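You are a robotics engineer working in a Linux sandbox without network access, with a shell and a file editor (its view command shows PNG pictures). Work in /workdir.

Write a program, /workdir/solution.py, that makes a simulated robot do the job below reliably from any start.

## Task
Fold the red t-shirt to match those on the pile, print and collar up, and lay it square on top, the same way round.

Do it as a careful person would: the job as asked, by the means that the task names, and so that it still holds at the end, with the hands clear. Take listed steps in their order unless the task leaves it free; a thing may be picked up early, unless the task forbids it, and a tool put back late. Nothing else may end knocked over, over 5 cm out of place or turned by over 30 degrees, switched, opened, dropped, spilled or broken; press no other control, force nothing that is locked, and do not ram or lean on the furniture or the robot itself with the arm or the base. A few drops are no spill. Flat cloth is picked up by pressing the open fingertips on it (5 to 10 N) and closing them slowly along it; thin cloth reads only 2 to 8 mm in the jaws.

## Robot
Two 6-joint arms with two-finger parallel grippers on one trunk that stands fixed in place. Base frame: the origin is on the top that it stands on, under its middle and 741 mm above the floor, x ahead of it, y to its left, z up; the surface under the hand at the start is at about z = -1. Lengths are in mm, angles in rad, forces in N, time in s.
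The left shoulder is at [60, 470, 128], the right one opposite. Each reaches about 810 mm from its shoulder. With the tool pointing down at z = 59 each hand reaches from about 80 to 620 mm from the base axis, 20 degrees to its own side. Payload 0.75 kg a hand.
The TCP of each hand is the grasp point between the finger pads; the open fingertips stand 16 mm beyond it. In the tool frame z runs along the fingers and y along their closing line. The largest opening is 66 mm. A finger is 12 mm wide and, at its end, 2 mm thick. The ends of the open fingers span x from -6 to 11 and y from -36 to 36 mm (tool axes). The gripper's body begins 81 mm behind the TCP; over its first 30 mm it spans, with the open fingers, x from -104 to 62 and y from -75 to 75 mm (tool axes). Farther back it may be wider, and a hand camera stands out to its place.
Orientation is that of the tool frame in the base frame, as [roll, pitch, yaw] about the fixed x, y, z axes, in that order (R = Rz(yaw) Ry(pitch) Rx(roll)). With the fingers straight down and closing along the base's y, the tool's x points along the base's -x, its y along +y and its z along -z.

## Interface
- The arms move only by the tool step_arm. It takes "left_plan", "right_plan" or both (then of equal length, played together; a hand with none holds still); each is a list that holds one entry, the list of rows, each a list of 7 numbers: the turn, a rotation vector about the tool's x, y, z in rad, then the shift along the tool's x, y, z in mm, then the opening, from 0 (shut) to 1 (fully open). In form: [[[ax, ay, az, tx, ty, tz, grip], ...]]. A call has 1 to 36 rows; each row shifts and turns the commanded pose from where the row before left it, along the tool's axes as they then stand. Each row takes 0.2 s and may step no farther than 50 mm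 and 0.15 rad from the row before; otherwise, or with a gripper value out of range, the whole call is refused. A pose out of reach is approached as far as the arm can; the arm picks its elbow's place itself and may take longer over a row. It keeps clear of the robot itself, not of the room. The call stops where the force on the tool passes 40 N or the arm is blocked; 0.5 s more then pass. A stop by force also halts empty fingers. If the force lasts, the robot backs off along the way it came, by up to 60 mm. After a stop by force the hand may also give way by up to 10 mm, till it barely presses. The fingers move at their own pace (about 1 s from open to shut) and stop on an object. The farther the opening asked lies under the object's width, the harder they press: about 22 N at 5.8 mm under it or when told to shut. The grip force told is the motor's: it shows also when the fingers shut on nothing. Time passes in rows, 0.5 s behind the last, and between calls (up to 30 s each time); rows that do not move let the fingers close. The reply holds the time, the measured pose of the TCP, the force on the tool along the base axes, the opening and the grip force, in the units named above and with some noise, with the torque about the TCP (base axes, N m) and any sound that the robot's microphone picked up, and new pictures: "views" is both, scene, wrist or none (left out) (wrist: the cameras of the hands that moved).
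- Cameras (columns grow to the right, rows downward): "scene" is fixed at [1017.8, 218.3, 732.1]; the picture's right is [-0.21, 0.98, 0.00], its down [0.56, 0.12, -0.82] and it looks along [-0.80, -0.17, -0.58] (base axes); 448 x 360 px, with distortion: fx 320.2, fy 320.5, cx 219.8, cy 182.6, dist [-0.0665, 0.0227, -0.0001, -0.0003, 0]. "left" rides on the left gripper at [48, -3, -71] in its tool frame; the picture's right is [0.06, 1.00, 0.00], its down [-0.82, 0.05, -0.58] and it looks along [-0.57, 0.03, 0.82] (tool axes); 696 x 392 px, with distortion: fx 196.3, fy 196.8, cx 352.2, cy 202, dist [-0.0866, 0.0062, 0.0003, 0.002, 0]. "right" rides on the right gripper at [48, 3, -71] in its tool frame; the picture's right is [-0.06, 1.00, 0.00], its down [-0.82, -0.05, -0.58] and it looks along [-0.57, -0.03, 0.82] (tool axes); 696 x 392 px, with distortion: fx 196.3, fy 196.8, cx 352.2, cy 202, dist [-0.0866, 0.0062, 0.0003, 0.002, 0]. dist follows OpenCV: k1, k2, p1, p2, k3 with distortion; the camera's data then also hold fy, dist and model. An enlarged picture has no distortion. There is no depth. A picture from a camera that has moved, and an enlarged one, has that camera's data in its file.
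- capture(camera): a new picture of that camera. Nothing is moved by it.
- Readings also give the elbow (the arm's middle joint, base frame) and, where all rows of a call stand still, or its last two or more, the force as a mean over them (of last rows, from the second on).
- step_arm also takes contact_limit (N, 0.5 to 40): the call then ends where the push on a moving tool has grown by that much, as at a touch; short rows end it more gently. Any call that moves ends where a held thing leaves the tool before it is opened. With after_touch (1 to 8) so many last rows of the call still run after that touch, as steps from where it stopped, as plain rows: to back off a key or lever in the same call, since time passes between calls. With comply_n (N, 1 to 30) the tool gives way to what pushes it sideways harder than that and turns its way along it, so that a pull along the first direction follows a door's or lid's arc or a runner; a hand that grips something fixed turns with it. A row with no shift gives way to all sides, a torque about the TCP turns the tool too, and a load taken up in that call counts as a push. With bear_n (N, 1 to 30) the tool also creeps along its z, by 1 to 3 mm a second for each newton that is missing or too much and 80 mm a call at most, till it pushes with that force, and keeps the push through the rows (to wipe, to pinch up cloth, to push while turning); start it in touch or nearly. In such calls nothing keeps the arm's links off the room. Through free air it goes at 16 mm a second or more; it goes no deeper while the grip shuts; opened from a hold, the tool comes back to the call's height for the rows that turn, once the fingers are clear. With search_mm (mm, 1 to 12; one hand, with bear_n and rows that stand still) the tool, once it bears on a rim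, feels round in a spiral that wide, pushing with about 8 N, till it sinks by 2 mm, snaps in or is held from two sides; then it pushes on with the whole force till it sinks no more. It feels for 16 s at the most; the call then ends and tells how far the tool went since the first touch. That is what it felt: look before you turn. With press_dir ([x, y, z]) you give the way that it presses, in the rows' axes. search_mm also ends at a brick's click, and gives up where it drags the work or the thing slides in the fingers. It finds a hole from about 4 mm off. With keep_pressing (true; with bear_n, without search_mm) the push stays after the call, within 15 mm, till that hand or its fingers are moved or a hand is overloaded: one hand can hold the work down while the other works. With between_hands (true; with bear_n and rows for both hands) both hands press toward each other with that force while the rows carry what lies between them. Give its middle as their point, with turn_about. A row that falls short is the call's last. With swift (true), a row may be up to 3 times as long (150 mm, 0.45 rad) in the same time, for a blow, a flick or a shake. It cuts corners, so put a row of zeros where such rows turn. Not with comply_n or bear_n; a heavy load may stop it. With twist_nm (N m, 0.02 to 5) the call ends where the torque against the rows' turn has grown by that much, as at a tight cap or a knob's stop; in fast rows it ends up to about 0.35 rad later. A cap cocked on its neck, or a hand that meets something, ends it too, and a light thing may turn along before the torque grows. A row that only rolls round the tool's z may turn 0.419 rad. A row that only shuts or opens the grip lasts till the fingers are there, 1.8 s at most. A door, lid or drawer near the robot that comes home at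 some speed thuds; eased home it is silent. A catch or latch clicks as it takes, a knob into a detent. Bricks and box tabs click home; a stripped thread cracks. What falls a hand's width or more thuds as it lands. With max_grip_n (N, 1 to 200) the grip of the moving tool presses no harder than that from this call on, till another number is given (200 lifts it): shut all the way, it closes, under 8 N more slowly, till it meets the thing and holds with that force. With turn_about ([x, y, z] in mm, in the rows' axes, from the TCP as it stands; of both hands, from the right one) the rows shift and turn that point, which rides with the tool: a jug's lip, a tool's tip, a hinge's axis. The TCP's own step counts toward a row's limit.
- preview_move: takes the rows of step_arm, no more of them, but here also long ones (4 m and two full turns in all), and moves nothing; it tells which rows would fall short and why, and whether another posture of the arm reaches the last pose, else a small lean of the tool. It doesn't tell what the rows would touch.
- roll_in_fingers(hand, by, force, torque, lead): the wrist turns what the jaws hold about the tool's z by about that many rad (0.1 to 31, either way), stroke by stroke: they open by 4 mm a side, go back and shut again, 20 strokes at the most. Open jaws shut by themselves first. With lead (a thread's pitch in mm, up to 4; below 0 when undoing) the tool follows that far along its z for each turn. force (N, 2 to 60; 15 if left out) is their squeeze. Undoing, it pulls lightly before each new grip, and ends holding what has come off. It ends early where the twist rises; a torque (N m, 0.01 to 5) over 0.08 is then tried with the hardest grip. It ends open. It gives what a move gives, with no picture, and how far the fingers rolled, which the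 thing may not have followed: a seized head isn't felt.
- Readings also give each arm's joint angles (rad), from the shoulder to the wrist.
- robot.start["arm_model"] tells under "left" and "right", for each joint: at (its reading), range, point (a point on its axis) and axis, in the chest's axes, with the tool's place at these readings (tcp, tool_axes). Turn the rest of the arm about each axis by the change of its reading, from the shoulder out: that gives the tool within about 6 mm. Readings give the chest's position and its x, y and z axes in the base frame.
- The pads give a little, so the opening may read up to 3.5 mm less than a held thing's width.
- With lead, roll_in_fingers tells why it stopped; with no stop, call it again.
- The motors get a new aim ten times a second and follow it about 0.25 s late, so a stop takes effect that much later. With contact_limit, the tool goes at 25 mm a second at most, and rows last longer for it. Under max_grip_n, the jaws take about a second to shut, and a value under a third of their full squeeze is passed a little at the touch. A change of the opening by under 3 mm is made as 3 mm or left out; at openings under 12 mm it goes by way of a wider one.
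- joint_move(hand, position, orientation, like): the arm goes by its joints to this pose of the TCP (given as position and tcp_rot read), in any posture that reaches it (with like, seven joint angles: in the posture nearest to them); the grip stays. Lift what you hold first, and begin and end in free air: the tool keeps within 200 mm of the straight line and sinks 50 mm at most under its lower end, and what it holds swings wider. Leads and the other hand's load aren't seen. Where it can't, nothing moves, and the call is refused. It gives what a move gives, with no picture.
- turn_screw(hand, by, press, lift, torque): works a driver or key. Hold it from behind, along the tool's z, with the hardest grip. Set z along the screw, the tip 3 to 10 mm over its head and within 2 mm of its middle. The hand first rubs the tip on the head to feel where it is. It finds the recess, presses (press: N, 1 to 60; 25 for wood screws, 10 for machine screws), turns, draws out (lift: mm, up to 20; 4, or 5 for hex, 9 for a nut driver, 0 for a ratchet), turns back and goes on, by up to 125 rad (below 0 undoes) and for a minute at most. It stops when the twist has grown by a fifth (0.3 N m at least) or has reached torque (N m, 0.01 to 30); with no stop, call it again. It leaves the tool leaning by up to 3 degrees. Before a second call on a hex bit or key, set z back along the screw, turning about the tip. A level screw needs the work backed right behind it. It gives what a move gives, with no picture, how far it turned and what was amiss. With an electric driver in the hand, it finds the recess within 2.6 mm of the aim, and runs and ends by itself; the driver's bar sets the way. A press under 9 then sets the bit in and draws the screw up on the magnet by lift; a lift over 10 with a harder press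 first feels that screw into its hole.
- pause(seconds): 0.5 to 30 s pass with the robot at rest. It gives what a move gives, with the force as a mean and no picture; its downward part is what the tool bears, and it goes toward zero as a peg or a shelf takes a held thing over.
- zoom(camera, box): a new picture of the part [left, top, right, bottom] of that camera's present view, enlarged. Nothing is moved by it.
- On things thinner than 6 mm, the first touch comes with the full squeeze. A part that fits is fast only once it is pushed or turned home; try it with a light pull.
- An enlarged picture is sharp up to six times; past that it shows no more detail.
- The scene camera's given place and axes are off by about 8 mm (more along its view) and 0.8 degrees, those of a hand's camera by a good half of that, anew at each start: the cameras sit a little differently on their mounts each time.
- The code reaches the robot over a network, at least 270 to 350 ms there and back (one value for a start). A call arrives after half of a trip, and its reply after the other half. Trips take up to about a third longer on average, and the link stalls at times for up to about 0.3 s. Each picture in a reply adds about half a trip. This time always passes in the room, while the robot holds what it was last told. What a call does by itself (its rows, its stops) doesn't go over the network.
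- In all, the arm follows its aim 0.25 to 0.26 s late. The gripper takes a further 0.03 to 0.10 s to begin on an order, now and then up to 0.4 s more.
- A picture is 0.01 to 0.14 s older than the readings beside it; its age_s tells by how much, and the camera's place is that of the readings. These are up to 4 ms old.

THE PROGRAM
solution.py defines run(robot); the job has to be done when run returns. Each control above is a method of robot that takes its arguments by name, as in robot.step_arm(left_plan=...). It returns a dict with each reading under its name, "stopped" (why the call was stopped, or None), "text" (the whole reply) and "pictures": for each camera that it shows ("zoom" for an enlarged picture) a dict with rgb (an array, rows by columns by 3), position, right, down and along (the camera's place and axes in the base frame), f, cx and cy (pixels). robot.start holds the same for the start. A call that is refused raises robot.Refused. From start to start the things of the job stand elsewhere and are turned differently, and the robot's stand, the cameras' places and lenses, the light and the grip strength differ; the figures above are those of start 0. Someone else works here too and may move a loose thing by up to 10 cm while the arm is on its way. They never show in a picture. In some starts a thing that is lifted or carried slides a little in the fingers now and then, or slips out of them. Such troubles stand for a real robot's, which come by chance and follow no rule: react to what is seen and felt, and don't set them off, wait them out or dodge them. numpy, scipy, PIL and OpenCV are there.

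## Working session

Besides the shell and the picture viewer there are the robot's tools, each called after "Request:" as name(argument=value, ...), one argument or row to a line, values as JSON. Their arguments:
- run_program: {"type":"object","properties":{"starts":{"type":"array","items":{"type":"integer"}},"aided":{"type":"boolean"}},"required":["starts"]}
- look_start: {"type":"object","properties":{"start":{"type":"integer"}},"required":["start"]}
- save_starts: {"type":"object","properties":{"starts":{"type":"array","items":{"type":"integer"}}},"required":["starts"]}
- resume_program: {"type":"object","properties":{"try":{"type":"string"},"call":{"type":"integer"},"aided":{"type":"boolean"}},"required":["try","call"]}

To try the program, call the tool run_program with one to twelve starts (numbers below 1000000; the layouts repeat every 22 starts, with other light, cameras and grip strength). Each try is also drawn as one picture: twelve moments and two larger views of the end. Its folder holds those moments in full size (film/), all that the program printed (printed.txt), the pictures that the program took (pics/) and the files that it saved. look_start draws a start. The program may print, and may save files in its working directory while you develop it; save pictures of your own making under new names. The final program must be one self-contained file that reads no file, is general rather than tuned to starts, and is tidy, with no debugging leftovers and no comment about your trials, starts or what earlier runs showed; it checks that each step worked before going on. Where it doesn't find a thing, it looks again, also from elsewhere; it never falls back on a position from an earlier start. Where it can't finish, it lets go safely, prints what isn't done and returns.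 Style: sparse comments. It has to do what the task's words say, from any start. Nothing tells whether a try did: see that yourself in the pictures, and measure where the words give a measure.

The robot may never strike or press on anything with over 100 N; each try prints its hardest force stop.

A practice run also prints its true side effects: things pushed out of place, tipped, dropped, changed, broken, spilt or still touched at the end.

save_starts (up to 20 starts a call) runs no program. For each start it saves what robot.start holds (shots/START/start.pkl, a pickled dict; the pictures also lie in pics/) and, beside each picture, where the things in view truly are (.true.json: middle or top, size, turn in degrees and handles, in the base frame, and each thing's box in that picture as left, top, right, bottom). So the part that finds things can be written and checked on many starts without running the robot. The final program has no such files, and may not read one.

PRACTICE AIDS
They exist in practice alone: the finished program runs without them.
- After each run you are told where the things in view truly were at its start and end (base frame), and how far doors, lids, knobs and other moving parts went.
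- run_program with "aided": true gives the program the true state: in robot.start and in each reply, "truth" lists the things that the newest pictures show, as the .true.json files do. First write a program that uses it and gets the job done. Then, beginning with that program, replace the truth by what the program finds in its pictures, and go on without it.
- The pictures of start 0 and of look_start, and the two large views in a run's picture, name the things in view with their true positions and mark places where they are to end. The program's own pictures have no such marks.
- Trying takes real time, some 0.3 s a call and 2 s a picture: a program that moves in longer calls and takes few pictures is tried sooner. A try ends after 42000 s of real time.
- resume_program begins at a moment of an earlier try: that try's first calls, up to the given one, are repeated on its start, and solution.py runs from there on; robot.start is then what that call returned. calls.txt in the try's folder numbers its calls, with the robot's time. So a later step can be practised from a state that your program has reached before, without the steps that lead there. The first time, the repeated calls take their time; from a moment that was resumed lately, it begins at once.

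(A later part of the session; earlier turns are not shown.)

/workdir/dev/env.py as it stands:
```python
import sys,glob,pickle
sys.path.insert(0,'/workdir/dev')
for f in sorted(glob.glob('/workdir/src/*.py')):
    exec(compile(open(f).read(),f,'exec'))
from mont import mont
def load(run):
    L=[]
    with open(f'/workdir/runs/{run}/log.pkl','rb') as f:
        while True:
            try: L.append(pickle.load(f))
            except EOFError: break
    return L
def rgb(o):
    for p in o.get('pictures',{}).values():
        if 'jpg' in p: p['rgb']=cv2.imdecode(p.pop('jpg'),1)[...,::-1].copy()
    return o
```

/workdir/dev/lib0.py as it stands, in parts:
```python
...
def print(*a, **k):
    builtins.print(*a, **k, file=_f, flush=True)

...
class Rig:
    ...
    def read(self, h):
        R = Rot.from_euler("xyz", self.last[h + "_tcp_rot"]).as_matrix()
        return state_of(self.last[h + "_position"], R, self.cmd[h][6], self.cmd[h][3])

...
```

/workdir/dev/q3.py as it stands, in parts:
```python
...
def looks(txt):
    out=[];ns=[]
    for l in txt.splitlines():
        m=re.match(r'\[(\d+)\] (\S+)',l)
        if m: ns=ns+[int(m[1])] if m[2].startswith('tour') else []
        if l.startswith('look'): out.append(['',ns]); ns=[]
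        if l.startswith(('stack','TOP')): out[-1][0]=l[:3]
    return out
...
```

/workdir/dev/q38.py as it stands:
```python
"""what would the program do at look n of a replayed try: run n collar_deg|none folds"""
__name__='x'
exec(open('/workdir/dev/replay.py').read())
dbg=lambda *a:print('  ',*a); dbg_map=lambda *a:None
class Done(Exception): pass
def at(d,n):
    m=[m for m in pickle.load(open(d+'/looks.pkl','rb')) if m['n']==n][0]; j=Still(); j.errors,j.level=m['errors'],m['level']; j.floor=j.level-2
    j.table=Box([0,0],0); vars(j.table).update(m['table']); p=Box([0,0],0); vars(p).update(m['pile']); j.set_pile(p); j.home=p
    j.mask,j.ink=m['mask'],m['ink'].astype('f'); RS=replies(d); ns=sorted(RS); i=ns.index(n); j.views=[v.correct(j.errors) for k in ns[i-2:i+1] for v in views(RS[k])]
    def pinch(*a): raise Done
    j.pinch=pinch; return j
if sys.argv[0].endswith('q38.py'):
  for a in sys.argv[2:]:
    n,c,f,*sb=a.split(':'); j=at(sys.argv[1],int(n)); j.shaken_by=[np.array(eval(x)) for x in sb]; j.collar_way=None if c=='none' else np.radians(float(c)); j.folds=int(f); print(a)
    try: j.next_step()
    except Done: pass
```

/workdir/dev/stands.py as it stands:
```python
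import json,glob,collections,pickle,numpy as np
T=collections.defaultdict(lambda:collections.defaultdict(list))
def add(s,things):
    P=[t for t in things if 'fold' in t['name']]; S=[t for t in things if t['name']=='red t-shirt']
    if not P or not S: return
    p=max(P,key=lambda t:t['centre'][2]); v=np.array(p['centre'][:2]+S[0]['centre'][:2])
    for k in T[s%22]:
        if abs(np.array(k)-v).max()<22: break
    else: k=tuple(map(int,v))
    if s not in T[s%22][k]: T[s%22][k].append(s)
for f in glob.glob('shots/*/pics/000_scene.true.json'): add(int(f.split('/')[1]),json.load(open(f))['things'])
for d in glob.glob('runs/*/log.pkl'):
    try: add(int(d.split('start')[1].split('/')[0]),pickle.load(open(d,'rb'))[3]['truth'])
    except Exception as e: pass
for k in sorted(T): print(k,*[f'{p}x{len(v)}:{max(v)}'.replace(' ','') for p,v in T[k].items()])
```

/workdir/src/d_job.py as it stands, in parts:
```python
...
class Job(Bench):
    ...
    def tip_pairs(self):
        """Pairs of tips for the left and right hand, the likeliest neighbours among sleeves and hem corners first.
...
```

View /workdir/runs/053_start2298/film/00_0s.png

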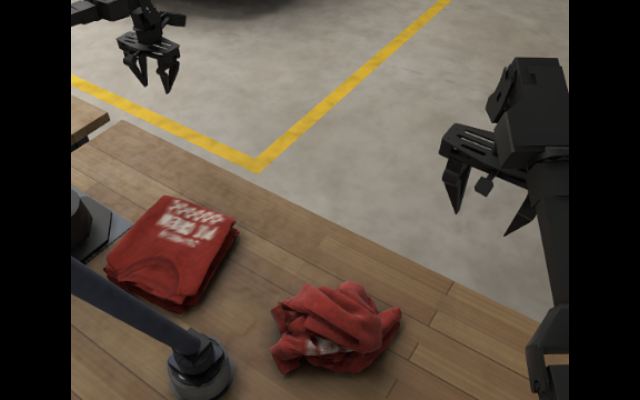

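View /workdir/runs/053_start2298/m014_look.jpg

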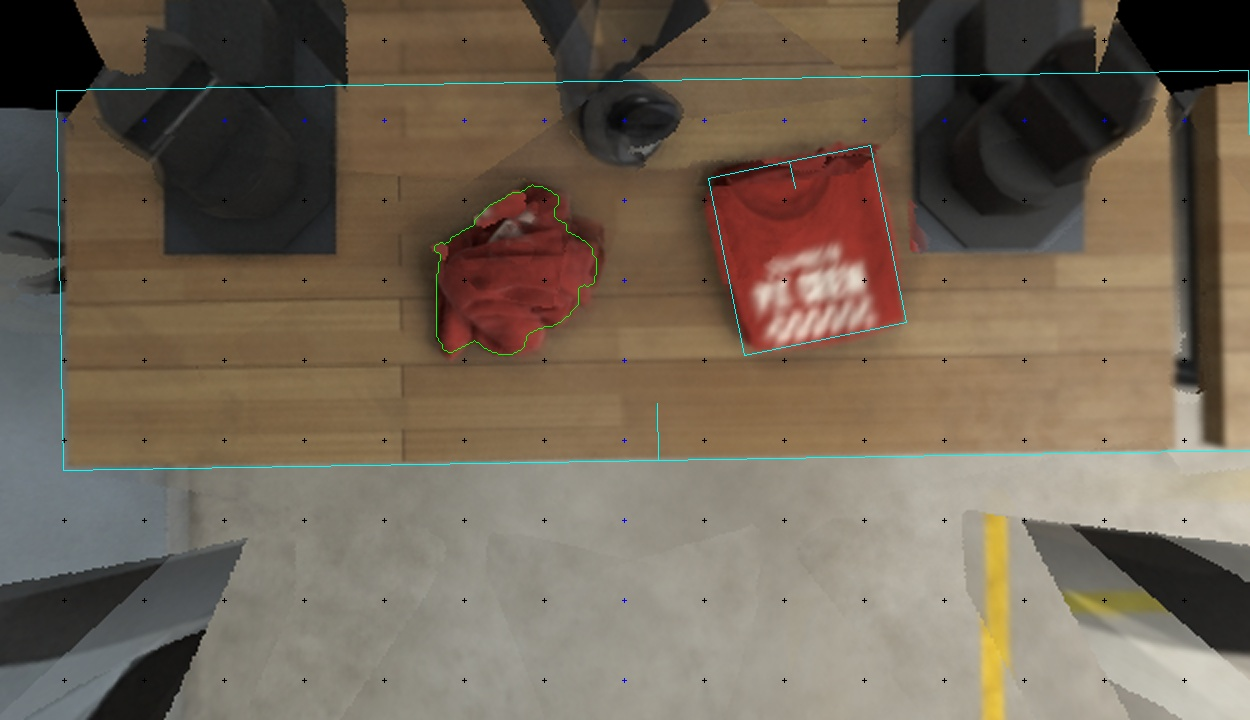

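```bash
cd /workdir && python3 dev/stands.py; cat runs/053_start2298/verbose.txt | head -8; python3 - <<'E'
import pickle,numpy as np,glob
for f in sorted(glob.glob('runs/*/looks.pkl')):
    L=pickle.load(open(f,'rb')); t=L[0]['table']; s=int(f.split('start')[1].split('/')[0])
    print(f[5:18],s%22,'front',round(t['centre'][0]+t['length']/2),'back',round(t['centre'][0]-t['length']/2),'y',round(t['centre'][1]-t['width']/2),round(t['centre'][1]+t['width']/2),'pile',L[0]['pile']['centre'].round())
E
```

```text
0 (290,248,428,-251)x16:2222
1 (181,214,323,-238)x10:2223 (271,-225,130,227)x3:1101
2 (367,448,293,-14)x13:1982
3 (402,345,319,-258)x10:1147 (420,201,217,-52)x1:663
4 (347,366,389,-29)x2:1126 (322,112,364,-283)x6:664 (213,202,255,-193)x1:2226
5 (262,222,278,-218)x13:1985
6 (192,259,302,-158)x8:2228 (243,210,352,-207)x2:336
7 (306,176,287,-250)x8:1151 (357,224,339,-201)x2:887
8 (367,366,250,-8)x14:2230
9 (219,-259,117,153)x26:2231
10 (311,380,341,15)x9:1264 (163,228,193,-137)x3:1176
11 (288,246,294,-264)x5:1155 (325,448,331,-61)x4:891
12 (352,441,349,-24)x6:1156 (349,141,345,-324)x3:672
13 (155,-247,127,137)x9:2235 (209,-202,181,182)x3:1993
14 (230,196,228,-171)x13:2236
15 (395,464,323,-111)x11:1863
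16 (349,289,402,-170)x13:1996
17 (337,330,269,-83)x13:1865
18 (294,278,410,-240)x13:2240
19 (285,202,260,-254)x14:2241 (261,266,290,-67)x1:2219
20 (272,302,294,-167)x13:2000
21 (314,346,388,-104)x13:2243
look 14 area 30118.75 pile [162. 228.] -169 207 226
look 27 area 29918.75 pile [273. 245.] -175 205 223
look 44 area 35412.5 pile [272. 245.] -176 205 225
look 56 area 37537.5 pile [272. 245.] -176 203 223
look 68 area 38731.25 pile [273. 245.] -176 206 223
look 79 area 39568.75 pile [272. 246.] -176 203 224
look 90 area 40625.0 pile [273. 244.] -176 206 224
look 101 area 45837.5 pile [273. 244.] -175 206 225
032_start2200 0 front 601 back -49 y -715 785 pile [289. 250.]
032_start2201 1 front 527 back -53 y -704 791 pile [181. 213.]
032_start2202 2 front 559 back -36 y -567 808 pile [363. 450.]
032_start2203 3 front 601 back -49 y -725 785 pile [397. 348.]
032_start2204 4 front 511 back -49 y -796 794 pile [319. 112.]
032_start2205 5 front 518 back -52 y -708 787 pile [258. 222.]
032_start2206 6 front 560 back -50 y -761 784 pile [242. 211.]
032_start2207 7 front 567 back -48 y -694 791 pile [356. 222.]
032_start2208 8 front 535 back -35 y -550 805 pile [370. 364.]
032_start2209 9 front 681 back -49 y -784 711 pile [ 213. -263.]
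032_start2210 10 front 573 back -52 y -555 785 pile [310. 381.]
033_start2211 11 front 562 back -58 y -542 788 pile [324. 451.]
033_start2212 12 front 720 back -50 y -785 755 pile [ 152. -248.]
033_start2213 13 front 676 back -54 y -797 688 pile [ 156. -245.]
033_start2214 14 front 484 back -51 y -711 784 pile [222. 198.]
033_start2215 15 front 586 back -54 y -566 784 pile [394. 467.]
033_start2216 16 front 557 back -48 y -694 791 pile [350. 289.]
033_start2217 17 front 543 back -42 y -642 803 pile [337. 329.]
033_start2218 18 front 549 back -51 y -732 788 pile [293. 280.]
033_start2219 19 front 504 back -51 y -723 787 pile [283. 203.]
033_start2220 20 front 557 back -53 y -677 788 pile [275. 301.]
033_start2221 21 front 565 back -50 y -670 780 pile [310. 350.]
040_start2244 0 front 601 back -49 y -715 785 pile [289. 251.]
040_start2245 1 front 527 back -53 y -704 791 pile [180. 212.]
040_start2246 2 front 564 back -36 y -567 808 pile [369. 447.]
040_start2247 3 front 601 back -49 y -720 785 pile [397. 348.]
040_start2248 4 front 511 back -49 y -796 794 pile [315. 112.]
040_start2249 5 front 518 back -52 y -708 787 pile [261. 222.]
040_start2250 6 front 560 back -50 y -766 784 pile [240. 211.]
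040_start2251 7 front 516 back -49 y -743 792 pile [302. 174.]
040_start2252 8 front 539 back -36 y -556 804 pile [372. 364.]
040_start2253 9 front 681 back -49 y -784 711 pile [ 211. -261.]
040_start2254 10 front 573 back -52 y -555 785 pile [310. 379.]
045_start2255 11 front 562 back -58 y -542 788 pile [319. 451.]
045_start2256 12 front 595 back -50 y -785 780 pile [349. 145.]
045_start2257 13 front 723 back -52 y -799 736 pile [ 205. -200.]
045_start2258 14 front 484 back -51 y -711 784 pile [217. 200.]
045_start2259 15 front 583 back -52 y -565 785 pile [394. 466.]
045_start2260 16 front 556 back -49 y -694 786 pile [350. 289.]
045_start2261 17 front 538 back -42 y -641 804 pile [333. 329.]
045_start2262 18 front 554 back -51 y -732 788 pile [293. 279.]
045_start2263 19 front 509 back -51 y -728 787 pile [284. 203.]
045_start2264 20 front 558 back -52 y -682 788 pile [271. 302.]
045_start2265 21 front 564 back -51 y -671 784 pile [310. 353.]
045_start2275 9 front 676 back -49 y -785 710 pile [ 212. -263.]
046_start2266 0 front 601 back -49 y -715 785 pile [289. 250.]
046_start2267 1 front 730 back -45 y -795 705 pile [ 266. -225.]
046_start2268 2 front 564 back -36 y -567 808 pile [372. 449.]
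046_start2269 3 front 601 back -49 y -725 785 pile [398. 347.]
046_start2270 4 front 548 back -62 y -549 796 pile [339. 368.]
046_start2271 5 front 518 back -52 y -708 787 pile [262. 221.]
046_start2272 6 front 509 back -51 y -716 784 pile [191. 261.]
046_start2273 7 front 516 back -49 y -743 792 pile [298. 172.]
046_start2274 8 front 535 back -35 y -550 810 pile [366. 366.]
046_start2276 10 front 573 back -52 y -555 785 pile [308. 380.]
046_start2279 13 front 728 back -52 y -800 735 pile [ 209. -198.]
052_start2277 11 front 567 back -58 y -542 788 pile [322. 450.]
052_start2278 12 front 595 back -50 y -560 780 pile [352. 445.]
052_start2280 14 front 489 back -51 y -716 784 pile [224. 197.]
052_start2281 15 front 586 back -54 y -566 784 pile [392. 466.]
052_start2282 16 front 556 back -49 y -694 786 pile [348. 290.]
052_start2283 17 front 543 back -42 y -642 803 pile [338. 330.]
052_start2284 18 front 554 back -51 y -732 788 pile [294. 279.]
052_start2285 19 front 509 back -51 y -723 787 pile [287. 204.]
052_start2286 20 front 557 back -53 y -677 788 pile [274. 303.]
052_start2287 21 front 564 back -51 y -671 784 pile [310. 350.]
052_start2297 9 front 676 back -49 y -785 710 pile [ 213. -262.]
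053_start2288 0 front 601 back -49 y -715 785 pile [289. 251.]
053_start2289 1 front 730 back -45 y -795 700 pile [ 267. -226.]
053_start2291 3 front 601 back -49 y -725 785 pile [399. 347.]
053_start2293 5 front 518 back -52 y -708 787 pile [261. 221.]
053_start2295 7 front 516 back -49 y -743 792 pile [304. 174.]
053_start2296 8 front 535 back -35 y -555 810 pile [369. 364.]
053_start2298 10 front 424 back -51 y -707 783 pile [162. 228.]
053_start2301 13 front 671 back -54 y -797 683 pile [ 154. -246.]
053_start2303 15 front 581 back -54 y -566 784 pile [393. 466.]
053_start2305 17 front 541 back -44 y -641 759 pile [338. 329.]
053_start2308 20 front 557 back -53 y -677 788 pile [275. 303.]
```

```bash
cd /workdir && cat > dev/q53.py <<'E'
"""add a replayed try to the plan test's cache"""
import sys
src=open('/workdir/dev/q38.py').read()
exec(src)
C=pickle.load(open('/workdir/dev/cache.pkl','rb'))
for d in sys.argv[1:]:
    n=pickle.load(open(d+'/looks.pkl','rb'))[0]['n']; j=at(d,n)
    C[d.split('start')[1]]=dict(start=C['110']['start'],level=j.level,table=vars(j.table),pile=vars(j.pile),mask=j.mask,pair=j.tip_pairs()[0])
pickle.dump(C,open('/workdir/dev/cache.pkl','wb'))
for k,c in C.items(): t=c['table']; print(k,round(t['centre'][0]+t['length']/2),c['pile']['centre'].round(),end='; ')
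E
python3 dev/q53.py runs/053_start2298 && time python3 dev/t6.py 2298 -v 2>&1 | cut -c1-220
```

```text
   pairs [(19, [172.0, -35.0], [288.0, -225.0]), (-40, [92.0, -85.0], [288.0, -225.0]), (-45, [245.0, -70.0], [288.0, -225.0])]
110 601 [289. 250.]; 111 737 [ 267. -225.]; 113 601 [394. 347.]; 114 512 [318. 112.]; 116 509 [192. 261.]; 117 567 [355. 222.]; 119 676 [ 212. -262.]; 121 562 [322. 454.]; 122 595 [352. 446.]; 123 719 [ 199. -198.]; 128 554 [295. 276.]; 129 509 [276. 197.]; 14 489 [225. 198.]; 16 556 [351. 289.]; 5 518 [261. 221.]; 61 538 [334. 327.]; 2298 424 [162. 228.]; shove {'left': array([ 37.25624917, 210.97334189,   7.45066696,  -2.94325843,   0.34313865,   0.06896277,   1.        ])} 80 39 [265. 244.] -174.0
shake_out [ 97.5 -67.5] -0.0 87 197
no plan (24052, [('left', [175.0, -49.0], 133), ('right', [275.0, -218.0], 224)]) 
   [-1.6  1.6] stop 10 ['left hit'] {'left': [387.5, 150.0, 11.5, -1.6, 0.0, 0.0], 'right': [387.5, -285.0, 11.5, 1.6, 0.0, 0.0]} 
   [-1.6  1. ] stop 10 ['left hit'] {'left': [387.5, 150.0, 11.5, -1.6, 0.0, 0.0], 'right': [387.5, -285.0, 11.5, 1.0, 0.0, 0.0]} 
   [-1.6  2.1] stop 10 ['left hit'] {'left': [387.5, 150.0, 11.5, -1.6, 0.0, 0.0], 'right': [387.5, -285.0, 11.5, 2.1, 0.0, 0.0]} 
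   [-2.1  1.8] stop 10 ['left hit'] {'left': [387.5, 150.0, 11.5, -2.1, 0.0, 0.0], 'right': [387.5, -285.0, 11.5, 1.8, 0.0, 0.0]}
spread_out [ 82.5 -30. ] -0.0 330 137 287
plan 0.28 0 [] {'left': [106.0, 75.0, -0.55, -1.57, 0.06, 0.0, 0.62], 'right': [106.01, -212.49, -0.55, 1.57, 0.06, 0.0, 0.62]}
turn_over -59 [  75.  -322.5] 86.0 218 55 442 435
no plan (1950, [('right', [384.0, 87.0], 26), ('left', [137.0, 79.0], 75)]) 
   [-0.1 -0.4] stop 10 ['right hit'] {'left': [121.4, 97.2, 28.3, -0.4, 0.0, 0.0], 'right': [93.3, -304.7, 28.3, -0.1, 0.0, 0.0]} 
   [-0.1 -0.7] stop 10 ['right hit'] {'left': [121.4, 97.2, 28.3, -0.7, 0.0, 0.0], 'right': [93.3, -304.7, 28.3, -0.1, 0.0, 0.0]} 
   [-0.6 -3.5] stop 10 ['right hit'] {'left': [121.4, 97.2, 28.3, -3.5, 0.0, 0.0], 'right': [93.3, -304.7, 28.3, -0.6, 0.0, 0.0]} 
   [-0.1 -3.8] stop 10 ['right hit'] {'left': [121.4, 97.2, 28.3, -3.8, 0.0, 0.0], 'right': [93.3, -304.7, 28.3, -0.1, 0.0, 0.0]}
turn_over -59 [  75.  -322.5] 86.0 218 20 442 435
no plan (1950, [('right', [384.0, 87.0], 26), ('left', [137.0, 79.0], 75)]) 
   [-0.1 -0.4] stop 10 ['right hit'] {'left': [121.4, 97.2, 28.3, -0.4, 0.0, 0.0], 'right': [93.3, -304.7, 28.3, -0.1, 0.0, 0.0]} 
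   [-0.1 -0.7] stop 10 ['right hit'] {'left': [121.4, 97.2, 28.3, -0.7, 0.0, 0.0], 'right': [93.3, -304.7, 28.3, -0.1, 0.0, 0.0]} 
   [-0.6 -3.5] stop 10 ['right hit'] {'left': [121.4, 97.2, 28.3, -3.5, 0.0, 0.0], 'right': [93.3, -304.7, 28.3, -0.6, 0.0, 0.0]} 
   [-0.1 -3.8] stop 10 ['right hit'] {'left': [121.4, 97.2, 28.3, -3.8, 0.0, 0.0], 'right': [93.3, -304.7, 28.3, -0.1, 0.0, 0.0]}
turn_over -59 [  75.  -322.5] 86.0 218 -20 442 435
no plan (1950, [('right', [384.0, 87.0], 26), ('left', [137.0, 79.0], 75)]) 
   [-0.1 -0.4] stop 10 ['right hit'] {'left': [121.4, 97.2, 28.3, -0.4, 0.0, 0.0], 'right': [93.3, -304.7, 28.3, -0.1, 0.0, 0.0]} 
   [-0.1 -0.7] stop 10 ['right hit'] {'left': [121.4, 97.2, 28.3, -0.7, 0.0, 0.0], 'right': [93.3, -304.7, 28.3, -0.1, 0.0, 0.0]} 
   [-0.6 -3.5] stop 10 ['right hit'] {'left': [121.4, 97.2, 28.3, -3.5, 0.0, 0.0], 'right': [93.3, -304.7, 28.3, -0.6, 0.0, 0.0]} 
   [-0.1 -3.8] stop 10 ['right hit'] {'left': [121.4, 97.2, 28.3, -3.8, 0.0, 0.0], 'right': [93.3, -304.7, 28.3, -0.1, 0.0, 0.0]}
turn_over -29 [  75.  -322.5] 86.0 218 -20 293 416
no plan (738, [('right', [384.0, 110.0], 18), ('left', [152.0, 108.0], 41)]) 
   [-0.1 -0.4] stop 10 ['right hit'] {'left': [118.9, 61.9, 28.3, -0.4, 0.0, 0.0], 'right': [93.3, -304.7, 28.3, -0.1, 0.0, 0.0]} 
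   [-0.1 -0.9] stop 10 ['right hit'] {'left': [118.9, 61.9, 28.3, -0.9, 0.0, 0.0], 'right': [93.3, -304.7, 28.3, -0.1, 0.0, 0.0]} 
   [-0.1 -3.2] stop 10 ['right hit'] {'left': [118.9, 61.9, 28.3, -3.2, 0.0, 0.0], 'right': [93.3, -304.7, 28.3, -0.1, 0.0, 0.0]} 
   [-0.3 -3. ] stop 10 ['right hit'] {'left': [118.9, 61.9, 28.3, -3.0, 0.0, 0.0], 'right': [93.3, -304.7, 28.3, -0.3, 0.0, 0.0]}
turn_over -29 [  75.  -322.5] 86.0 218 -60 293 416
no plan (738, [('right', [384.0, 110.0], 18), ('left', [152.0, 108.0], 41)]) 
   [-0.1 -0.4] stop 10 ['right hit'] {'left': [118.9, 61.9, 28.3, -0.4, 0.0, 0.0], 'right': [93.3, -304.7, 28.3, -0.1, 0.0, 0.0]} 
   [-0.1 -0.9] stop 10 ['right hit'] {'left': [118.9, 61.9, 28.3, -0.9, 0.0, 0.0], 'right': [93.3, -304.7, 28.3, -0.1, 0.0, 0.0]} 
   [-0.1 -3.2] stop 10 ['right hit'] {'left': [118.9, 61.9, 28.3, -3.2, 0.0, 0.0], 'right': [93.3, -304.7, 28.3, -0.1, 0.0, 0.0]} 
   [-0.3 -3. ] stop 10 ['right hit'] {'left': [118.9, 61.9, 28.3, -3.0, 0.0, 0.0], 'right': [93.3, -304.7, 28.3, -0.3, 0.0, 0.0]}
turn_over -59 [  75.  -322.5] 86.0 218 55 435 435
no plan (10080, [('right', [342.0, -313.0], 126), ('left', [353.0, 63.0], 80)]) 
   [-0.1 -0.4] stop 10 ['right hit'] {'left': [120.9, 90.6, 28.3, -0.4, -0.0, 0.0], 'right': [93.3, -304.7, 28.3, -0.1, 0.0, 0.0]} 
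   [ 3.  -0.2] stop 10 ['right hit'] {'left': [120.9, 90.6, 28.3, -0.2, -0.0, 0.0], 'right': [93.3, -304.7, 28.3, 3.0, 0.0, 0.0]} 
   [-0.4 -0.7] stop 10 ['right hit'] {'left': [120.9, 90.6, 28.3, -0.7, -0.0, 0.0], 'right': [93.3, -304.7, 28.3, -0.4, 0.0, 0.0]} 
   [ 2.5 -0.4] stop 10 ['right hit'] {'left': [120.9, 90.6, 28.3, -0.4, -0.0, 0.0], 'right': [93.3, -304.7, 28.3, 2.5, 0.0, 0.0]}
turn_over -59 [  75.  -322.5] 86.0 218 20 435 435
no plan (10080, [('right', [342.0, -313.0], 126), ('left', [353.0, 63.0], 80)]) 
   [-0.1 -0.4] stop 10 ['right hit'] {'left': [120.9, 90.6, 28.3, -0.4, 0.0, 0.0], 'right': [93.3, -304.7, 28.3, -0.1, 0.0, 0.0]} 
   [ 3.  -0.2] stop 10 ['right hit'] {'left': [120.9, 90.6, 28.3, -0.2, 0.0, 0.0], 'right': [93.3, -304.7, 28.3, 3.0, 0.0, 0.0]} 
   [-0.4 -0.7] stop 10 ['right hit'] {'left': [120.9, 90.6, 28.3, -0.7, 0.0, 0.0], 'right': [93.3, -304.7, 28.3, -0.4, 0.0, 0.0]} 
   [ 2.5 -0.4] stop 10 ['right hit'] {'left': [120.9, 90.6, 28.3, -0.4, 0.0, 0.0], 'right': [93.3, -304.7, 28.3, 2.5, 0.0, 0.0]}
turn_over -59 [  75.  -322.5] 86.0 218 -20 435 435
no plan (10080, [('right', [342.0, -313.0], 126), ('left', [353.0, 63.0], 80)]) 
   [-0.1 -0.4] stop 10 ['right hit'] {'left': [120.9, 90.6, 28.3, -0.4, 0.0, 0.0], 'right': [93.3, -304.7, 28.3, -0.1, 0.0, 0.0]} 
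   [ 3.  -0.2] stop 10 ['right hit'] {'left': [120.9, 90.6, 28.3, -0.2, 0.0, 0.0], 'right': [93.3, -304.7, 28.3, 3.0, 0.0, 0.0]} 
   [-0.4 -0.7] stop 10 ['right hit'] {'left': [120.9, 90.6, 28.3, -0.7, 0.0, 0.0], 'right': [93.3, -304.7, 28.3, -0.4, 0.0, 0.0]} 
   [ 2.5 -0.4] stop 10 ['right hit'] {'left': [120.9, 90.6, 28.3, -0.4, 0.0, 0.0], 'right': [93.3, -304.7, 28.3, 2.5, 0.0, 0.0]}
fold_side {'right': array([-30.19390626,  30.17945185]), 'left': array([ 50.71312534, 333.10521051])} {'right': np.float64(-69.52066283982623), 'left': np.float64(-69.10339912234491)}
plan 0.95 1 ["stop 4 ['right ik'] {'left': [210.0, 0.6, 73.6, 1.2, 0.4, -0.0], 'right': [253.0, -305.9, 32.7, -1.6, 0.4, 0.0]}"] {'right': [343.71, -311.93, -0.55, 1.5, -0.06, 0.0, 0.62], 'left': [446.72, -21.22, -0.55, 
OUT OF REACH left [172.65   3.09  41.4    1.09   0.53  -0.2    0.  ] [ 1.55  0.46  0.    1.61 -0.59  1.05  2.93]
OUT OF REACH left [169.55   3.3   42.73   1.09   0.55  -0.3    0.  ] [ 1.55  0.46  0.    1.61 -0.59  1.05  2.93]
OUT OF REACH left [136.18  19.81  99.57   1.04   0.55  -0.33   0.  ] [ 1.67  0.2   0.    1.96 -0.91  0.79 -2.92]
turn_over -29 [  75.  -322.5] 86.0 218 -20 460 416
no plan (0, [('right', [254.0, -306.0], 126), ('left', [281.0, 91.0], 0)])
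turn_over -29 [  75.  -322.5] 86.0 218 -60 460 416
no plan (0, [('right', [254.0, -306.0], 126), ('left', [281.0, 91.0], 0)])
fold_in_half [193. -98.] 208 467 232.3952211587929 {'left': array([-85.71451576, 184.49762025]), 'right': array([ 85.77665647, 183.71227897])} 215 82.3681284429706
no plan (0, [('left', [121.0, 92.0], 56), ('right', [292.0, 79.0], 0)])
pairs [(390, [85.0, -178.0], [290.0, -192.0]), (387, [290.0, -192.0], [85.0, -178.0]), (274, [102.0, 62.0], [290.0, -192.0])]
shake_out [ 97.5 -67.5] -0.0 87 186
no plan (4289, [('left', [96.0, -168.0], 36), ('right', [281.0, -182.0], 224)]) 
   [-1.   1.6] stop 10 ['left hit'] {'left': [387.5, 150.0, 11.5, -1.0, 0.0, 0.0], 'right': [387.5, -285.0, 11.5, 1.6, 0.0, 0.0]} 
   [-1.   1.3] stop 10 ['left hit'] {'left': [387.5, 150.0, 11.5, -1.0, 0.0, 0.0], 'right': [387.5, -285.0, 11.5, 1.3, 0.0, 0.0]} 
   [-1.  1.] stop 10 ['left hit'] {'left': [387.5, 150.0, 11.5, -1.0, 0.0, 0.0], 'right': [387.5, -285.0, 11.5, 1.0, 0.0, 0.0]} 
   [-1.   0.8] stop 10 ['left hit'] {'left': [387.5, 150.0, 11.5, -1.0, 0.0, 0.0], 'right': [387.5, -285.0, 11.5, 0.8, 0.0, 0.0]}
shake_out [ 97.5 -67.5] -0.0 87 186
no plan (2177, [('left', [281.0, -182.0], 23), ('right', [96.0, -168.0], 194)]) 
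   [-1.6  1.6] stop 1 each other {'left': [289.1, -168.3, 61.3, -3.5, 0.4, -0.5], 'right': [142.8, -196.6, 61.3, 0.9, 0.2, 0.2]} 
   [-1.6  1. ] stop 1 each other {'left': [289.1, -168.3, 61.3, -3.5, 0.4, -0.5], 'right': [142.8, -196.6, 61.3, 0.4, 0.4, 0.1]} 
   [-1.8  2.4] stop 10 ['left hit'] {'left': [387.5, 150.0, 11.5, -1.8, 0.0, 0.0], 'right': [387.5, -285.0, 11.5, 2.4, 0.0, 0.0]} 
   [-1.3  2.1] stop 1 each other {'left': [297.3, -154.6, 98.1, -2.7, 0.4, -0.4], 'right': [190.1, -225.0, 98.1, 1.6, 0.1, 0.4]}
stack [196.21867047 -65.01094962] -1.6406094968746698 208.05552268469822 243.16232712518257 -1.3962634015954634 {'left': np.float64(101.85081410282552), 'right': np.float64(-103.63861421576142)} 162 -40
no plan (70, [('left', [139.0, -19.0], 1), ('right', [261.0, -28.0], 70)]) 
   [-3.3  0.1] stop 1 each other {'left': [114.9, -51.4, 194.1, -1.9, 0.0, -0.3], 'right': [275.2, -63.6, 194.1, 1.5, -0.0, 0.0]}
shake_out [ 97.5 -67.5] -0.0 87 127
no plan (4596, [('left', [196.0, 301.0], 173), ('right', [209.0, 174.0], 35)]) 
   [-1.6  1.6] stop 10 ['left hit'] {'left': [387.5, 150.0, 11.5, -1.6, 0.0, 0.0], 'right': [387.5, -285.0, 11.5, 1.6, 0.0, 0.0]} 
   [-1.6  2.1] stop 10 ['left hit'] {'left': [387.5, 150.0, 11.5, -1.6, 0.0, 0.0], 'right': [387.5, -285.0, 11.5, 2.1, 0.0, 0.0]} 
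   [-1.3  2.1] stop 10 ['left hit'] {'left': [387.5, 150.0, 11.5, -1.3, 0.0, 0.0], 'right': [387.5, -285.0, 11.5, 2.1, 0.0, 0.0]} 
   [-2.1  1.8] stop 10 ['left hit'] {'left': [387.5, 150.0, 11.5, -2.1, 0.0, 0.0], 'right': [387.5, -285.0, 11.5, 1.8, 0.0, 0.0]}
shove {'left': array([388.83687436, 264.77336619,   7.45066696,   0.10471976,  -0.49726095,  -0.05226423,   1.        ])} 105 1 [161. 228.] -168.0
##### 2298 [162. 228.] ([98, -68], 0, 87) ([82, -30], 0, 330, 137) ([75, -322], 86, 218, 55) 200 601 push SHAKE-FAILS spread TURNUP-FAILS TURNDOWN-FAILS AGAIN-FAILS side UNSTRIP-FAILS HALF-FAILS UNPACK-FAILS STACK-FAILS 
real	1m8.013s
user	1m7.453s
sys	0m0.102s
```

```bash
cd /workdir; ls runs/053_start2296 runs/053_start2296/film | tr '\n' ' '; ls runs/053_start2296/pics | tail -5; cat runs/053_start2296/verbose.txt; cat dev/q48.py; cat dev/res2.py; grep -h TOP runs/05[23]_*/verbose.txt
```

```text
runs/053_start2296: calls.txt film film.png looks.pkl m014_look.jpg m035_look.jpg m049_look.jpg m062_look.jpg m074_look.jpg m086_look.jpg m096_look.jpg m108_look.jpg m114_look.jpg m130_end.jpg m130_look.jpg m142_end.jpg m142_look.jpg m151_look.jpg pics printed.txt solution.py verbose.txt  runs/053_start2296/film: 00_0s.png 01_29s.png 02_71s.png 03_102s.png 04_137s.png 05_171s.png 06_216s.png 07_268s.png 08_333s.png 09_386s.png 10_449s.png 11_485s.png 153_left.png
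154_left.json
154_left.png
154_scene.json
154_scene.png
look 14 area 28956.25 pile [369. 364.] 155 213 226
look 35 area 109475.0 pile [369. 364.] 155 212 226
look 49 area 128200.0 pile [369. 365.] 155 212 228
look 62 area 119287.5 pile [368. 365.] 155 212 227
look 74 area 130418.75 pile [369. 365.] 155 211 226
look 86 area 136981.25 pile [369. 364.] 155 210 226
look 96 area 89481.25 pile [369. 364.] 155 212 227
look 108 area 47837.5 pile [369. 365.] 155 212 227
look 114 area 46850.0 pile [325. 261.] 157 206 224
look 130 area 0.0 pile [325. 261.] 157 206 224
TOP [-23.  -6.] 206 225 3 66 [-26.  27.] [ 29. -20.   5.  -3.]
look 142 area 0.0 pile [325. 261.] 157 206 224
TOP [-7. -5.] 214 227 4 66 [-2. 28.] [14. -0.  4. -1.]
look 151 area 0.0 pile [371. 373.] 155 206 224
"""final top view with the true pile: run:start_x,y,deg:end_x,y,deg"""
exec(open('/workdir/dev/q38.py').read().replace("; dbg_map=lambda *a:None",""))
dbg=lambda *a:None
ims=[];labs=[]
for a in sys.argv[2:]:
    s,t0,t1=a.split(':'); t0,t1=np.array(eval(t0),float),np.array(eval(t1),float); d=f'runs/{sys.argv[1]}_start{s}'
    ms=pickle.load(open(d+'/looks.pkl','rb')); m=ms[-1]; RS=replies(d); ns=sorted(RS); i=ns.index(m['n'])
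    V=[v.correct(m['errors']) for k in ns[i-2:i+4] for v in views(RS[k])]; p0=ms[0]['pile']
    if not t0.any(): t0=np.r_[p0['centre']+[4,0],np.degrees(p0['angle'])-90]
    true=Box(p0['centre']+t1[:2]-t0[:2],p0['angle']+np.radians(t1[2]-t0[2]),215,244)
    cloth=cloth_map(V,m['level']+6)[0]; top=folded_top(V,cloth&(true.distance(GRID)<80),m['level'],angle=true.angle)
    face=blobs(cloth_map(V,p0['height']+12)[0]&(true.distance(GRID)<80),15000)[0]
    low,high=np.percentile(true.own(GRID[face]),[.1,99.9],axis=0); b=fit_box(face,true.angle)
    print(s,'centre',true.own(b.centre).round(),f'{b.width:.0f}x{b.length:.0f} {np.degrees(wrap(b.angle-true.angle)):.0f}deg','beyond',(np.array([-low,high])-[107.5,122]).T.ravel().round(),'h',top.height-m['level'],flush=True)
    im=cv2.copyMakeBorder(dbg_map('',V,p0['height']+14,[],[true]),200,200,200,200,cv2.BORDER_CONSTANT); r,q=((true.centre-CORNER)/CELL*2).astype(int)+200
    ims.append(im[r-140:r+140,q-140:q+140]); labs.append(s)
mont(ims,'/workdir/pics/a.png',4,380,labs)
"""python3 dev/res2.py run look collar_deg|none folds steps [VAR] : experiment file for resuming a replayed try"""
import sys,pickle,numpy as np
d,n,c,f,steps=sys.argv[1:6]; ms=pickle.load(open(d+'/looks.pkl','rb')); m=[m for m in ms if m['n']==int(n)][0]; t,p,h=m['table'],m['pile'],ms[0]['pile']
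open('/workdir/dev/e8.py','w').write(f'''
VAR = {sys.argv[6] if len(sys.argv)>6 else {}}


def experiment(robot):
    job = Job(robot)
    dbg_job(job)
    job.errors, job.level = np.array({m['errors'].round(5).tolist()}), {float(m['level'])}
    job.arms.set_offsets({{"left": job.errors[:6], "right": job.errors[12:18]}})
    job.table = Box({t['centre'].tolist()}, {float(t['angle'])}, {float(t['width'])}, {float(t['length'])})
    dbg_keep("calibration", (job.errors, job.level, vars(job.table)))
    x, y, z, yaw, lean = OVERVIEW[2]
    for h in HANDS:
        p = [x, y * SIDE[h], z]
        job.arms.state[h] = reaching(h, p, yaw * SIDE[h], 1, lean * heading(bearing(h, p)))
        job.arms.aim[h] = job.arms.command(h, job.arms.state[h])
    job.pile = Box({p['centre'].tolist()}, {float(p['angle'])}, {float(p['width'])}, {float(p['length'])})
    job.pile.height = {float(p['height'])}
    job.pile.print, job.pile.mask = job.pile.centre, job.pile.distance(GRID) < 0
    job.home = Box({h['centre'].tolist()}, {float(h['angle'])})
    job.collar_way, job.folds, job.leniency = {None if c=='none' else float(np.radians(float(c)))}, {f}, VAR.get("leniency", 1)
    job.look()
    if "floor" in VAR:
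        job.floor = job.level + VAR["floor"]
    else:
        job.feel_table()
    dbg("felt", job.floor - job.level)
    carry = job.carry
    if VAR.get("pictures"):
        job.carry = lambda *stops, **o: job.check_held(job.arms.run(stops, views="both"))
    for i in range({steps}):
        job.attempt(job.next_step)
        if job.stacked:
            break
        job.attempt(job.look)
        if job.folds >= VAR.get("until", 9):
            break
    dbg_end(job)
''')
TOP [ 5. -6.] 220 239 1 66 [11. 27.] [ 4. 16. 10.  2.]
TOP [ 2. -5.] 229 228 2 64 [ 2. 41.] [16. 14.  7. 13.]
TOP [-3. -7.] 223 230 3 66 [-6. 36.] [14.  5.  8. -0.]
TOP [ 6. -0.] 231 222 2 66 [17. 36.] [11. 21. -1.  4.]
TOP [-3. -7.] 205 225 1 66 [-12.  30.] [ 7. -1.  9.  2.]
TOP [ 4. -2.] 217 234 4 60 [10. 40.] [ 8. 12.  8. 11.]
TOP [ 3. -1.] 218 223 -2 60 [10. 48.] [ 4. 12.  3.  5.]
TOP [-7. -4.] 221 233 0 62 [ 4. 42.] [15.  2.  9. 10.]
TOP [-7. -3.] 222 237 -2 66 [ 1. 50.] [15.  7. 11.  8.]
TOP [-0. -7.] 220 240 0 64 [ 9. 40.] [ 8. 15. 14.  3.]
TOP [-8. -6.] 220 231 -1 64 [-11.  25.] [15. -1.  8.  1.]
TOP [ 1. -1.] 218 225 0 68 [ 9. 43.] [5. 7. 1. 3.]
TOP [-4. -1.] 217 226 -1 62 [-12.  28.] [14.  2.  1.  8.]
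TOP [-6. -8.] 229 216 -4 62 [16. 40.] [ 7. -1.  9. -4.]
TOP [-2. -3.] 215 239 -1 62 [ 2. 40.] [ 4.  9. 11.  8.]
TOP [-1. -7.] 214 229 1 62 [-4. 38.] [10.  7.  9.  4.]
TOP [-23.  -6.] 206 225 3 66 [-26.  27.] [ 29. -20.   5.  -3.]
TOP [-7. -5.] 214 227 4 66 [-2. 28.] [14. -0.  4. -1.]
TOP [ 0. -9.] 215 236 1 68 [-26.  30.] [ 6.  5. 13.  2.]
TOP [5. 2.] 214 224 1 66 [14. 44.] [ 2. 16. -1.  6.]
TOP [ 3. -0.] 219 225 2 70 [14. 38.] [ 7. 12. -1.  4.]
TOP [-5. -5.] 216 228 1 66 [-2. 34.] [12.  9.  7.  3.]
```

```bash
cd /workdir && sed -n 1,235p src/b_see.py
```

```text
# ---------------------------------------------------------------- pictures

CELL = 2.5
CORNER = np.array([-150.0, -780.0])
GRID = CORNER + CELL * np.stack(np.indices((360, 625)), axis=-1)
RIM = np.array([p for p in itertools.product(np.linspace(-0.5, 0.5, 5), repeat=2) if 0.5 in np.abs(p)])
FINGER = np.array([[x * (10.5 + 0.25 * back), y * (4 + 0.5 * back), -back]
                   for x, y, back in itertools.product((1, -1), (0, 1), (-1, 55))])


def disc(radius):
    size = 2 * int(round(radius / CELL)) + 1
    return cv2.getStructuringElement(cv2.MORPH_ELLIPSE, (size, size))


def morph(mask, operation, radius):
    return cv2.morphologyEx(mask.astype(np.uint8), operation, disc(radius)) > 0


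def area(mask):
    return mask.sum() * CELL ** 2


def sample(image, points):
    """Values of a map of the table at points."""
    cells = np.moveaxis((np.atleast_2d(points) - CORNER) / CELL, -1, 0)
    return ndimage.map_coordinates(np.asarray(image, np.float32), cells, order=1, mode="nearest")


def depth_in(mask):
    """Distance to the mask's border: above zero inside, below zero outside."""
    inner, outer = (cv2.distanceTransform(m.astype(np.uint8), cv2.DIST_L2, 5) for m in (mask, ~mask))
    return CELL * np.where(mask, inner - 0.5, 0.5 - outer).clip(-999, 999)


def blobs(mask, least_area):
    labels, count = ndimage.label(mask)
    areas = np.bincount(labels.ravel(), minlength=count + 1)[1:] * CELL ** 2
    return [labels == i + 1 for i in np.argsort(-areas) if areas[i] > least_area]


def outline(mask):
    contours = cv2.findContours(mask.astype(np.uint8), cv2.RETR_EXTERNAL, cv2.CHAIN_APPROX_NONE)[0]
    return CORNER + CELL * max(contours, key=len)[:, 0, ::-1]


class View:
    """One picture, sorted into kinds of pixels, with the camera's place."""

    def __init__(self, camera, reply):
        self.data = data = reply["pictures"][camera]
        self.camera = camera
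        self.given = np.array(data["position"], float), np.stack([data[k] for k in ("right", "down", "along")], axis=1)
        self.position, self.axes = self.given

        # How the camera's pose depends on the 30 errors: joints and camera mount of each hand, scene camera.
        self.effect = np.zeros((6, 30))
        if camera in HANDS:
            first = 12 * HANDS.index(camera)
            self.effect[:, first:first + 6] = joint_effect(camera, joint_readings(camera, reply), self.position)
            self.effect[:, first + 6:first + 12] = np.kron(np.eye(2), read_pose(camera, reply)[1])
        else:
            self.effect[:, 24:] = np.eye(6)

        rgb = np.asarray(data["rgb"], np.float32)
        red, green, blue = cv2.split(np.log(cv2.GaussianBlur(rgb, (0, 0), 0.8) + 8))
        redness = red - green - 0.6 * (green - blue)
        self.grey = np.log(rgb.mean(axis=2) + 5)
        self.yellow = green - blue
        self.cloth = self.ink = dyed = morph((redness > 0.33) & (red > np.log(42)), cv2.MORPH_OPEN, CELL)
        if dyed.any():
            pale = ~dyed & (green > np.median(green[dyed]) + 0.35) & (green - blue < np.median((green - blue)[dyed]) + 0.04)
            between, patches = morph(dyed, cv2.MORPH_CLOSE, 14 * CELL), ndimage.label(pale)[0]
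            enclosed = np.bincount(patches.ravel(), between.ravel()) > 0.3 * np.bincount(patches.ravel())
            self.ink = pale & (between | enclosed[patches])
            self.cloth = ndimage.binary_fill_holes(morph(dyed | self.ink, cv2.MORPH_CLOSE, CELL))
        warm = cv2.GaussianBlur(red - blue, (0, 0), 1.3) > 0.25
        self.wood = morph(warm & (abs(redness - 0.03) < 0.15) & (red > np.log(55)), cv2.MORPH_CLOSE, CELL) & ~self.cloth
        dark = morph((red < np.log(85)) & (red - blue < 0.22), cv2.MORPH_OPEN, CELL)
        dark |= morph((red < np.log(62)) & ~dyed, cv2.MORPH_OPEN, 3 * CELL)
        hidden = ndimage.binary_fill_holes(morph(dark, cv2.MORPH_DILATE, 3 * CELL)).astype(np.uint8)
        for side in (1, -1) if camera in HANDS else ():
            point, axes = read_pose(camera, reply)
            finger = point + (FINGER + [0, reply[camera + "_gripper_width"] / 2, 0]) * [1, side, 1] @ axes.T
            cv2.fillConvexPoly(hidden, cv2.convexHull(np.transpose(self.pixels(finger)).astype(np.int32)), 1)
        self.clear = hidden == 0
        if camera not in HANDS:
            self.clear &= morph(warm | self.cloth, cv2.MORPH_ERODE, CELL)

    def correct(self, errors):
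        change = self.effect @ errors
        self.position = self.given[0] + change[:3]
        self.axes = Rotation.from_rotvec(change[3:]).as_matrix() @ self.given[1]
        return self

    def pixels(self, points):
        local = (points - self.position) @ self.axes
        x, y = (local[..., i] / np.maximum(local[..., 2], 1e-3) for i in (0, 1))
        k1, k2, p1, p2, k3 = self.data["dist"]
        r2 = np.minimum(x * x + y * y, 9)
        scale = 1 + r2 * (k1 + r2 * (k2 + r2 * k3))
        u = self.data["cx"] + self.data["f"] * (x * scale + 2 * p1 * x * y + p2 * (r2 + 2 * x * x))
        v = self.data["cy"] + self.data["fy"] * (y * scale + 2 * p2 * x * y + p1 * (r2 + 2 * y * y))
        return [np.where(r2 < 9, w, -99).astype(np.float32) for w in (u, v)]

    def from_above(self, height, *layers):
        """Layers of the picture as maps of a level plane, and last how steeply each cell is seen."""
        points = np.dstack([GRID, np.full(GRID.shape[:2], height)])
        u, v = self.pixels(points)
        steep = (self.position[2] - height) / np.linalg.norm(points - self.position, axis=2)
        return [cv2.remap(layer.astype(np.float32), u, v, cv2.INTER_LINEAR) for layer in layers] + [steep]


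# ---------------------------------------------------------------- calibration on the table's grain

def grain(view, height):
    grey, wood, steep = view.from_above(height, view.grey, morph(view.wood, cv2.MORPH_ERODE, 2 * CELL))
    seen = morph((wood > 0.99) & (steep > 0.5), cv2.MORPH_ERODE, 8).astype(np.float32)
    fine, coarse = (cv2.GaussianBlur(grey * seen, (0, 0), s) / (cv2.GaussianBlur(seen, (0, 0), s) + 1e-6)
                    for s in (0.8, 5))
    return np.clip(fine - coarse, -0.12, 0.12) * seen, seen


def match_grain(one, other, search, half=16):
    """Yields a place in one map, the same place in the other, and a weight matrix for their difference."""
    shared = cv2.blur(one[1] * other[1], (2 * half, 2 * half))[half:-half:20, half:-half:20]
    padded = np.pad(other[0], search)
    for i, j in 20 * np.argwhere(shared > 0.8):
        size = 2 * (half + search)
        score = cv2.matchTemplate(padded[i:i + size, j:j + size], one[0][i:i + 2 * half, j:j + 2 * half],
                                  cv2.TM_CCORR_NORMED)
        a, b = np.unravel_index(score.argmax(), score.shape)
        if not 0.5 < score[a, b] < 0.999 or min(a, b) < 1 or max(a, b) >= 2 * search:
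            continue
        s = score[a - 1:a + 2, b - 1:b + 2].astype(float)
        mixed = (s[0, 2] + s[2, 0] - s[0, 0] - s[2, 2]) / 4
        curve = np.array([[2 * s[1, 1] - s[0, 1] - s[2, 1], mixed], [mixed, 2 * s[1, 1] - s[1, 0] - s[1, 2]]])
        if np.linalg.eigvalsh(curve)[0] > 2e-3:
            fine = np.linalg.solve(curve, [(s[2, 1] - s[0, 1]) / 2, (s[1, 2] - s[1, 0]) / 2]).clip(-1, 1)
            place = GRID[i + half, j + half]
            yield place, place + CELL * (fine + [a, b] - search), np.linalg.cholesky(curve / (1.05 - s[1, 1])).T


def ground_points(views, index, rays, height):
    """Where rays meet the table, and how that changes with the 30 errors and the table's height."""
    origin = np.array([v.position for v in views])[index]
    way = np.einsum("nij,nj->ni", np.array([v.axes for v in views])[index], rays)
    way *= ((height - origin[:, 2]) / way[:, 2])[:, None]
    shift = np.dstack([np.tile(np.eye(2), (len(way), 1, 1)), -way[:, :2] / way[:, 2:]])
    turn = shift @ np.stack([np.cross(e, way) for e in np.eye(3)], axis=-1)
    slope = np.dstack([shift, turn]) @ np.array([v.effect for v in views])[index]
    return (origin + way)[:, :2], np.dstack([slope, -shift[:, :, 2]])


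def calibrate(views):
    """The errors of joints and cameras, and the table's height, with which all views of the grain agree."""
    spread = np.array(([0.02] * 3 + [0.035] * 3 + [3.5] * 3 + [0.006] * 3) * 2 + [8] * 3 + [0.012] * 3 + [4.0])
    expected = np.r_[np.zeros(30), -4.0]
    x = expected.copy()
    for search, tolerances in ((22, (30, 20, 10, 10, 5, 5, 3, 3, 2)), (9, (4, 3, 2, 1, 1)), (4, (1, 1, 0.7, 0.7))):
        maps = [grain(v, x[30]) for v in views]
        found = [(a, b, (np.r_[p, x[30]] - views[a].position) @ views[a].axes,
                  (np.r_[q, x[30]] - views[b].position) @ views[b].axes, weight)
                 for a, b in itertools.combinations(range(len(views)), 2)
                 for p, q, weight in match_grain(maps[a], maps[b], search)]
        if len(found) < 100:
            break
        a, b, rays_a, rays_b, weights = (np.array(column) for column in zip(*found))
        for tolerance in tolerances:
            (p, dp), (q, dq) = ground_points(views, a, rays_a, x[30]), ground_points(views, b, rays_b, x[30])
            miss = np.einsum("nij,nj->ni", weights, p - q)
            trust = 0.15 / np.sqrt(1 + (miss ** 2).sum(axis=1) / tolerance ** 2)
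            slope = (weights @ (dp - dq) * trust[:, None, None]).reshape(-1, 31)
            x -= np.linalg.solve(slope.T @ slope + np.diag(spread ** -2),
                                 slope.T @ (miss * trust[:, None]).ravel() + (x - expected) / spread ** 2)
            for v in views:
                v.correct(x[:30])
        dbg("calibration", len(found), np.percentile(np.linalg.norm(p - q, axis=1), [25, 50, 75]).round(1), x[30].round(1))  #D
    return x[:30], x[30]


# ---------------------------------------------------------------- what lies on the table

def cloth_map(views, height):
    """Cells of a level plane that no view shows to be free of cloth, and how much print each shows."""
    red, bare, white, seen = (np.zeros(GRID.shape[:2], np.float32) for _ in range(4))
    for v in views:
        inside, ink, clear, steep = v.from_above(height, v.cloth, v.ink, v.clear)
        weight = (clear > 0.99) * np.clip((steep - 0.35) / 0.3, 0, 1)
        red += weight * (inside > 0.5)
        bare += weight * (inside <= 0.5)
        white += weight * ink
        seen += weight
    cloth = morph((red > 0.2) & (bare < 0.7) & (bare < 0.5 * red), cv2.MORPH_OPEN, CELL)
    cloth = ndimage.binary_fill_holes(morph(cloth, cv2.MORPH_CLOSE, 2 * CELL))
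    return cloth, white / (seen + 1e-6)


def is_missing(view, mask, height):
    """Whether a hand's camera shows bare table well inside the rim of a mask."""
    wood, steep = view.from_above(height, view.wood & view.clear)
    bare, depth = blobs((wood > 0.9) & (steep > 0.5), 8000), depth_in(mask)
    return view.camera in HANDS and any(area(patch & (depth > 16)) > 600 for patch in bare)


def roughness(views, mask, height):
    """How unevenly the cloth inside a mask is shaded, as it is by creases."""
    inner, spreads = depth_in(mask) > 14, []
    for v in views:
        grey, plain, steep = v.from_above(height, v.grey, v.clear & v.cloth & ~morph(v.ink, cv2.MORPH_DILATE, 6))
        shades = cv2.GaussianBlur(grey, (0, 0), 1.2)[morph(plain > 0.99, cv2.MORPH_ERODE, 8) & inner & (steep > 0.6)]
        if len(shades) > inner.sum() / 2:
            spreads.append(abs(shades - np.median(shades)).mean())
    return np.median(spreads or [0])


class Box:
    """A rectangle on the table. Its "up" points to the collar; own coordinates are (across, up)."""

    def __init__(self, centre, angle, width=0.0, length=0.0):
        self.centre, self.angle, self.width, self.length = np.array(centre, float), angle, width, length
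        self.up, self.across = heading(angle), heading(angle - np.pi / 2)

    def place(self, own):
        return self.centre + np.asarray(own) @ [self.across, self.up]

    def own(self, points):
        return (points - self.centre) @ np.transpose([self.across, self.up])

    def rim(self):
        return self.place(RIM * [self.width, self.length])

    def carried_to(self, pose):
        box = Box(pose.centre, pose.angle, self.width, self.length)
        box.height, box.mask, box.print = self.height, box.distance(GRID) < 0, box.place(self.own(self.print))
```

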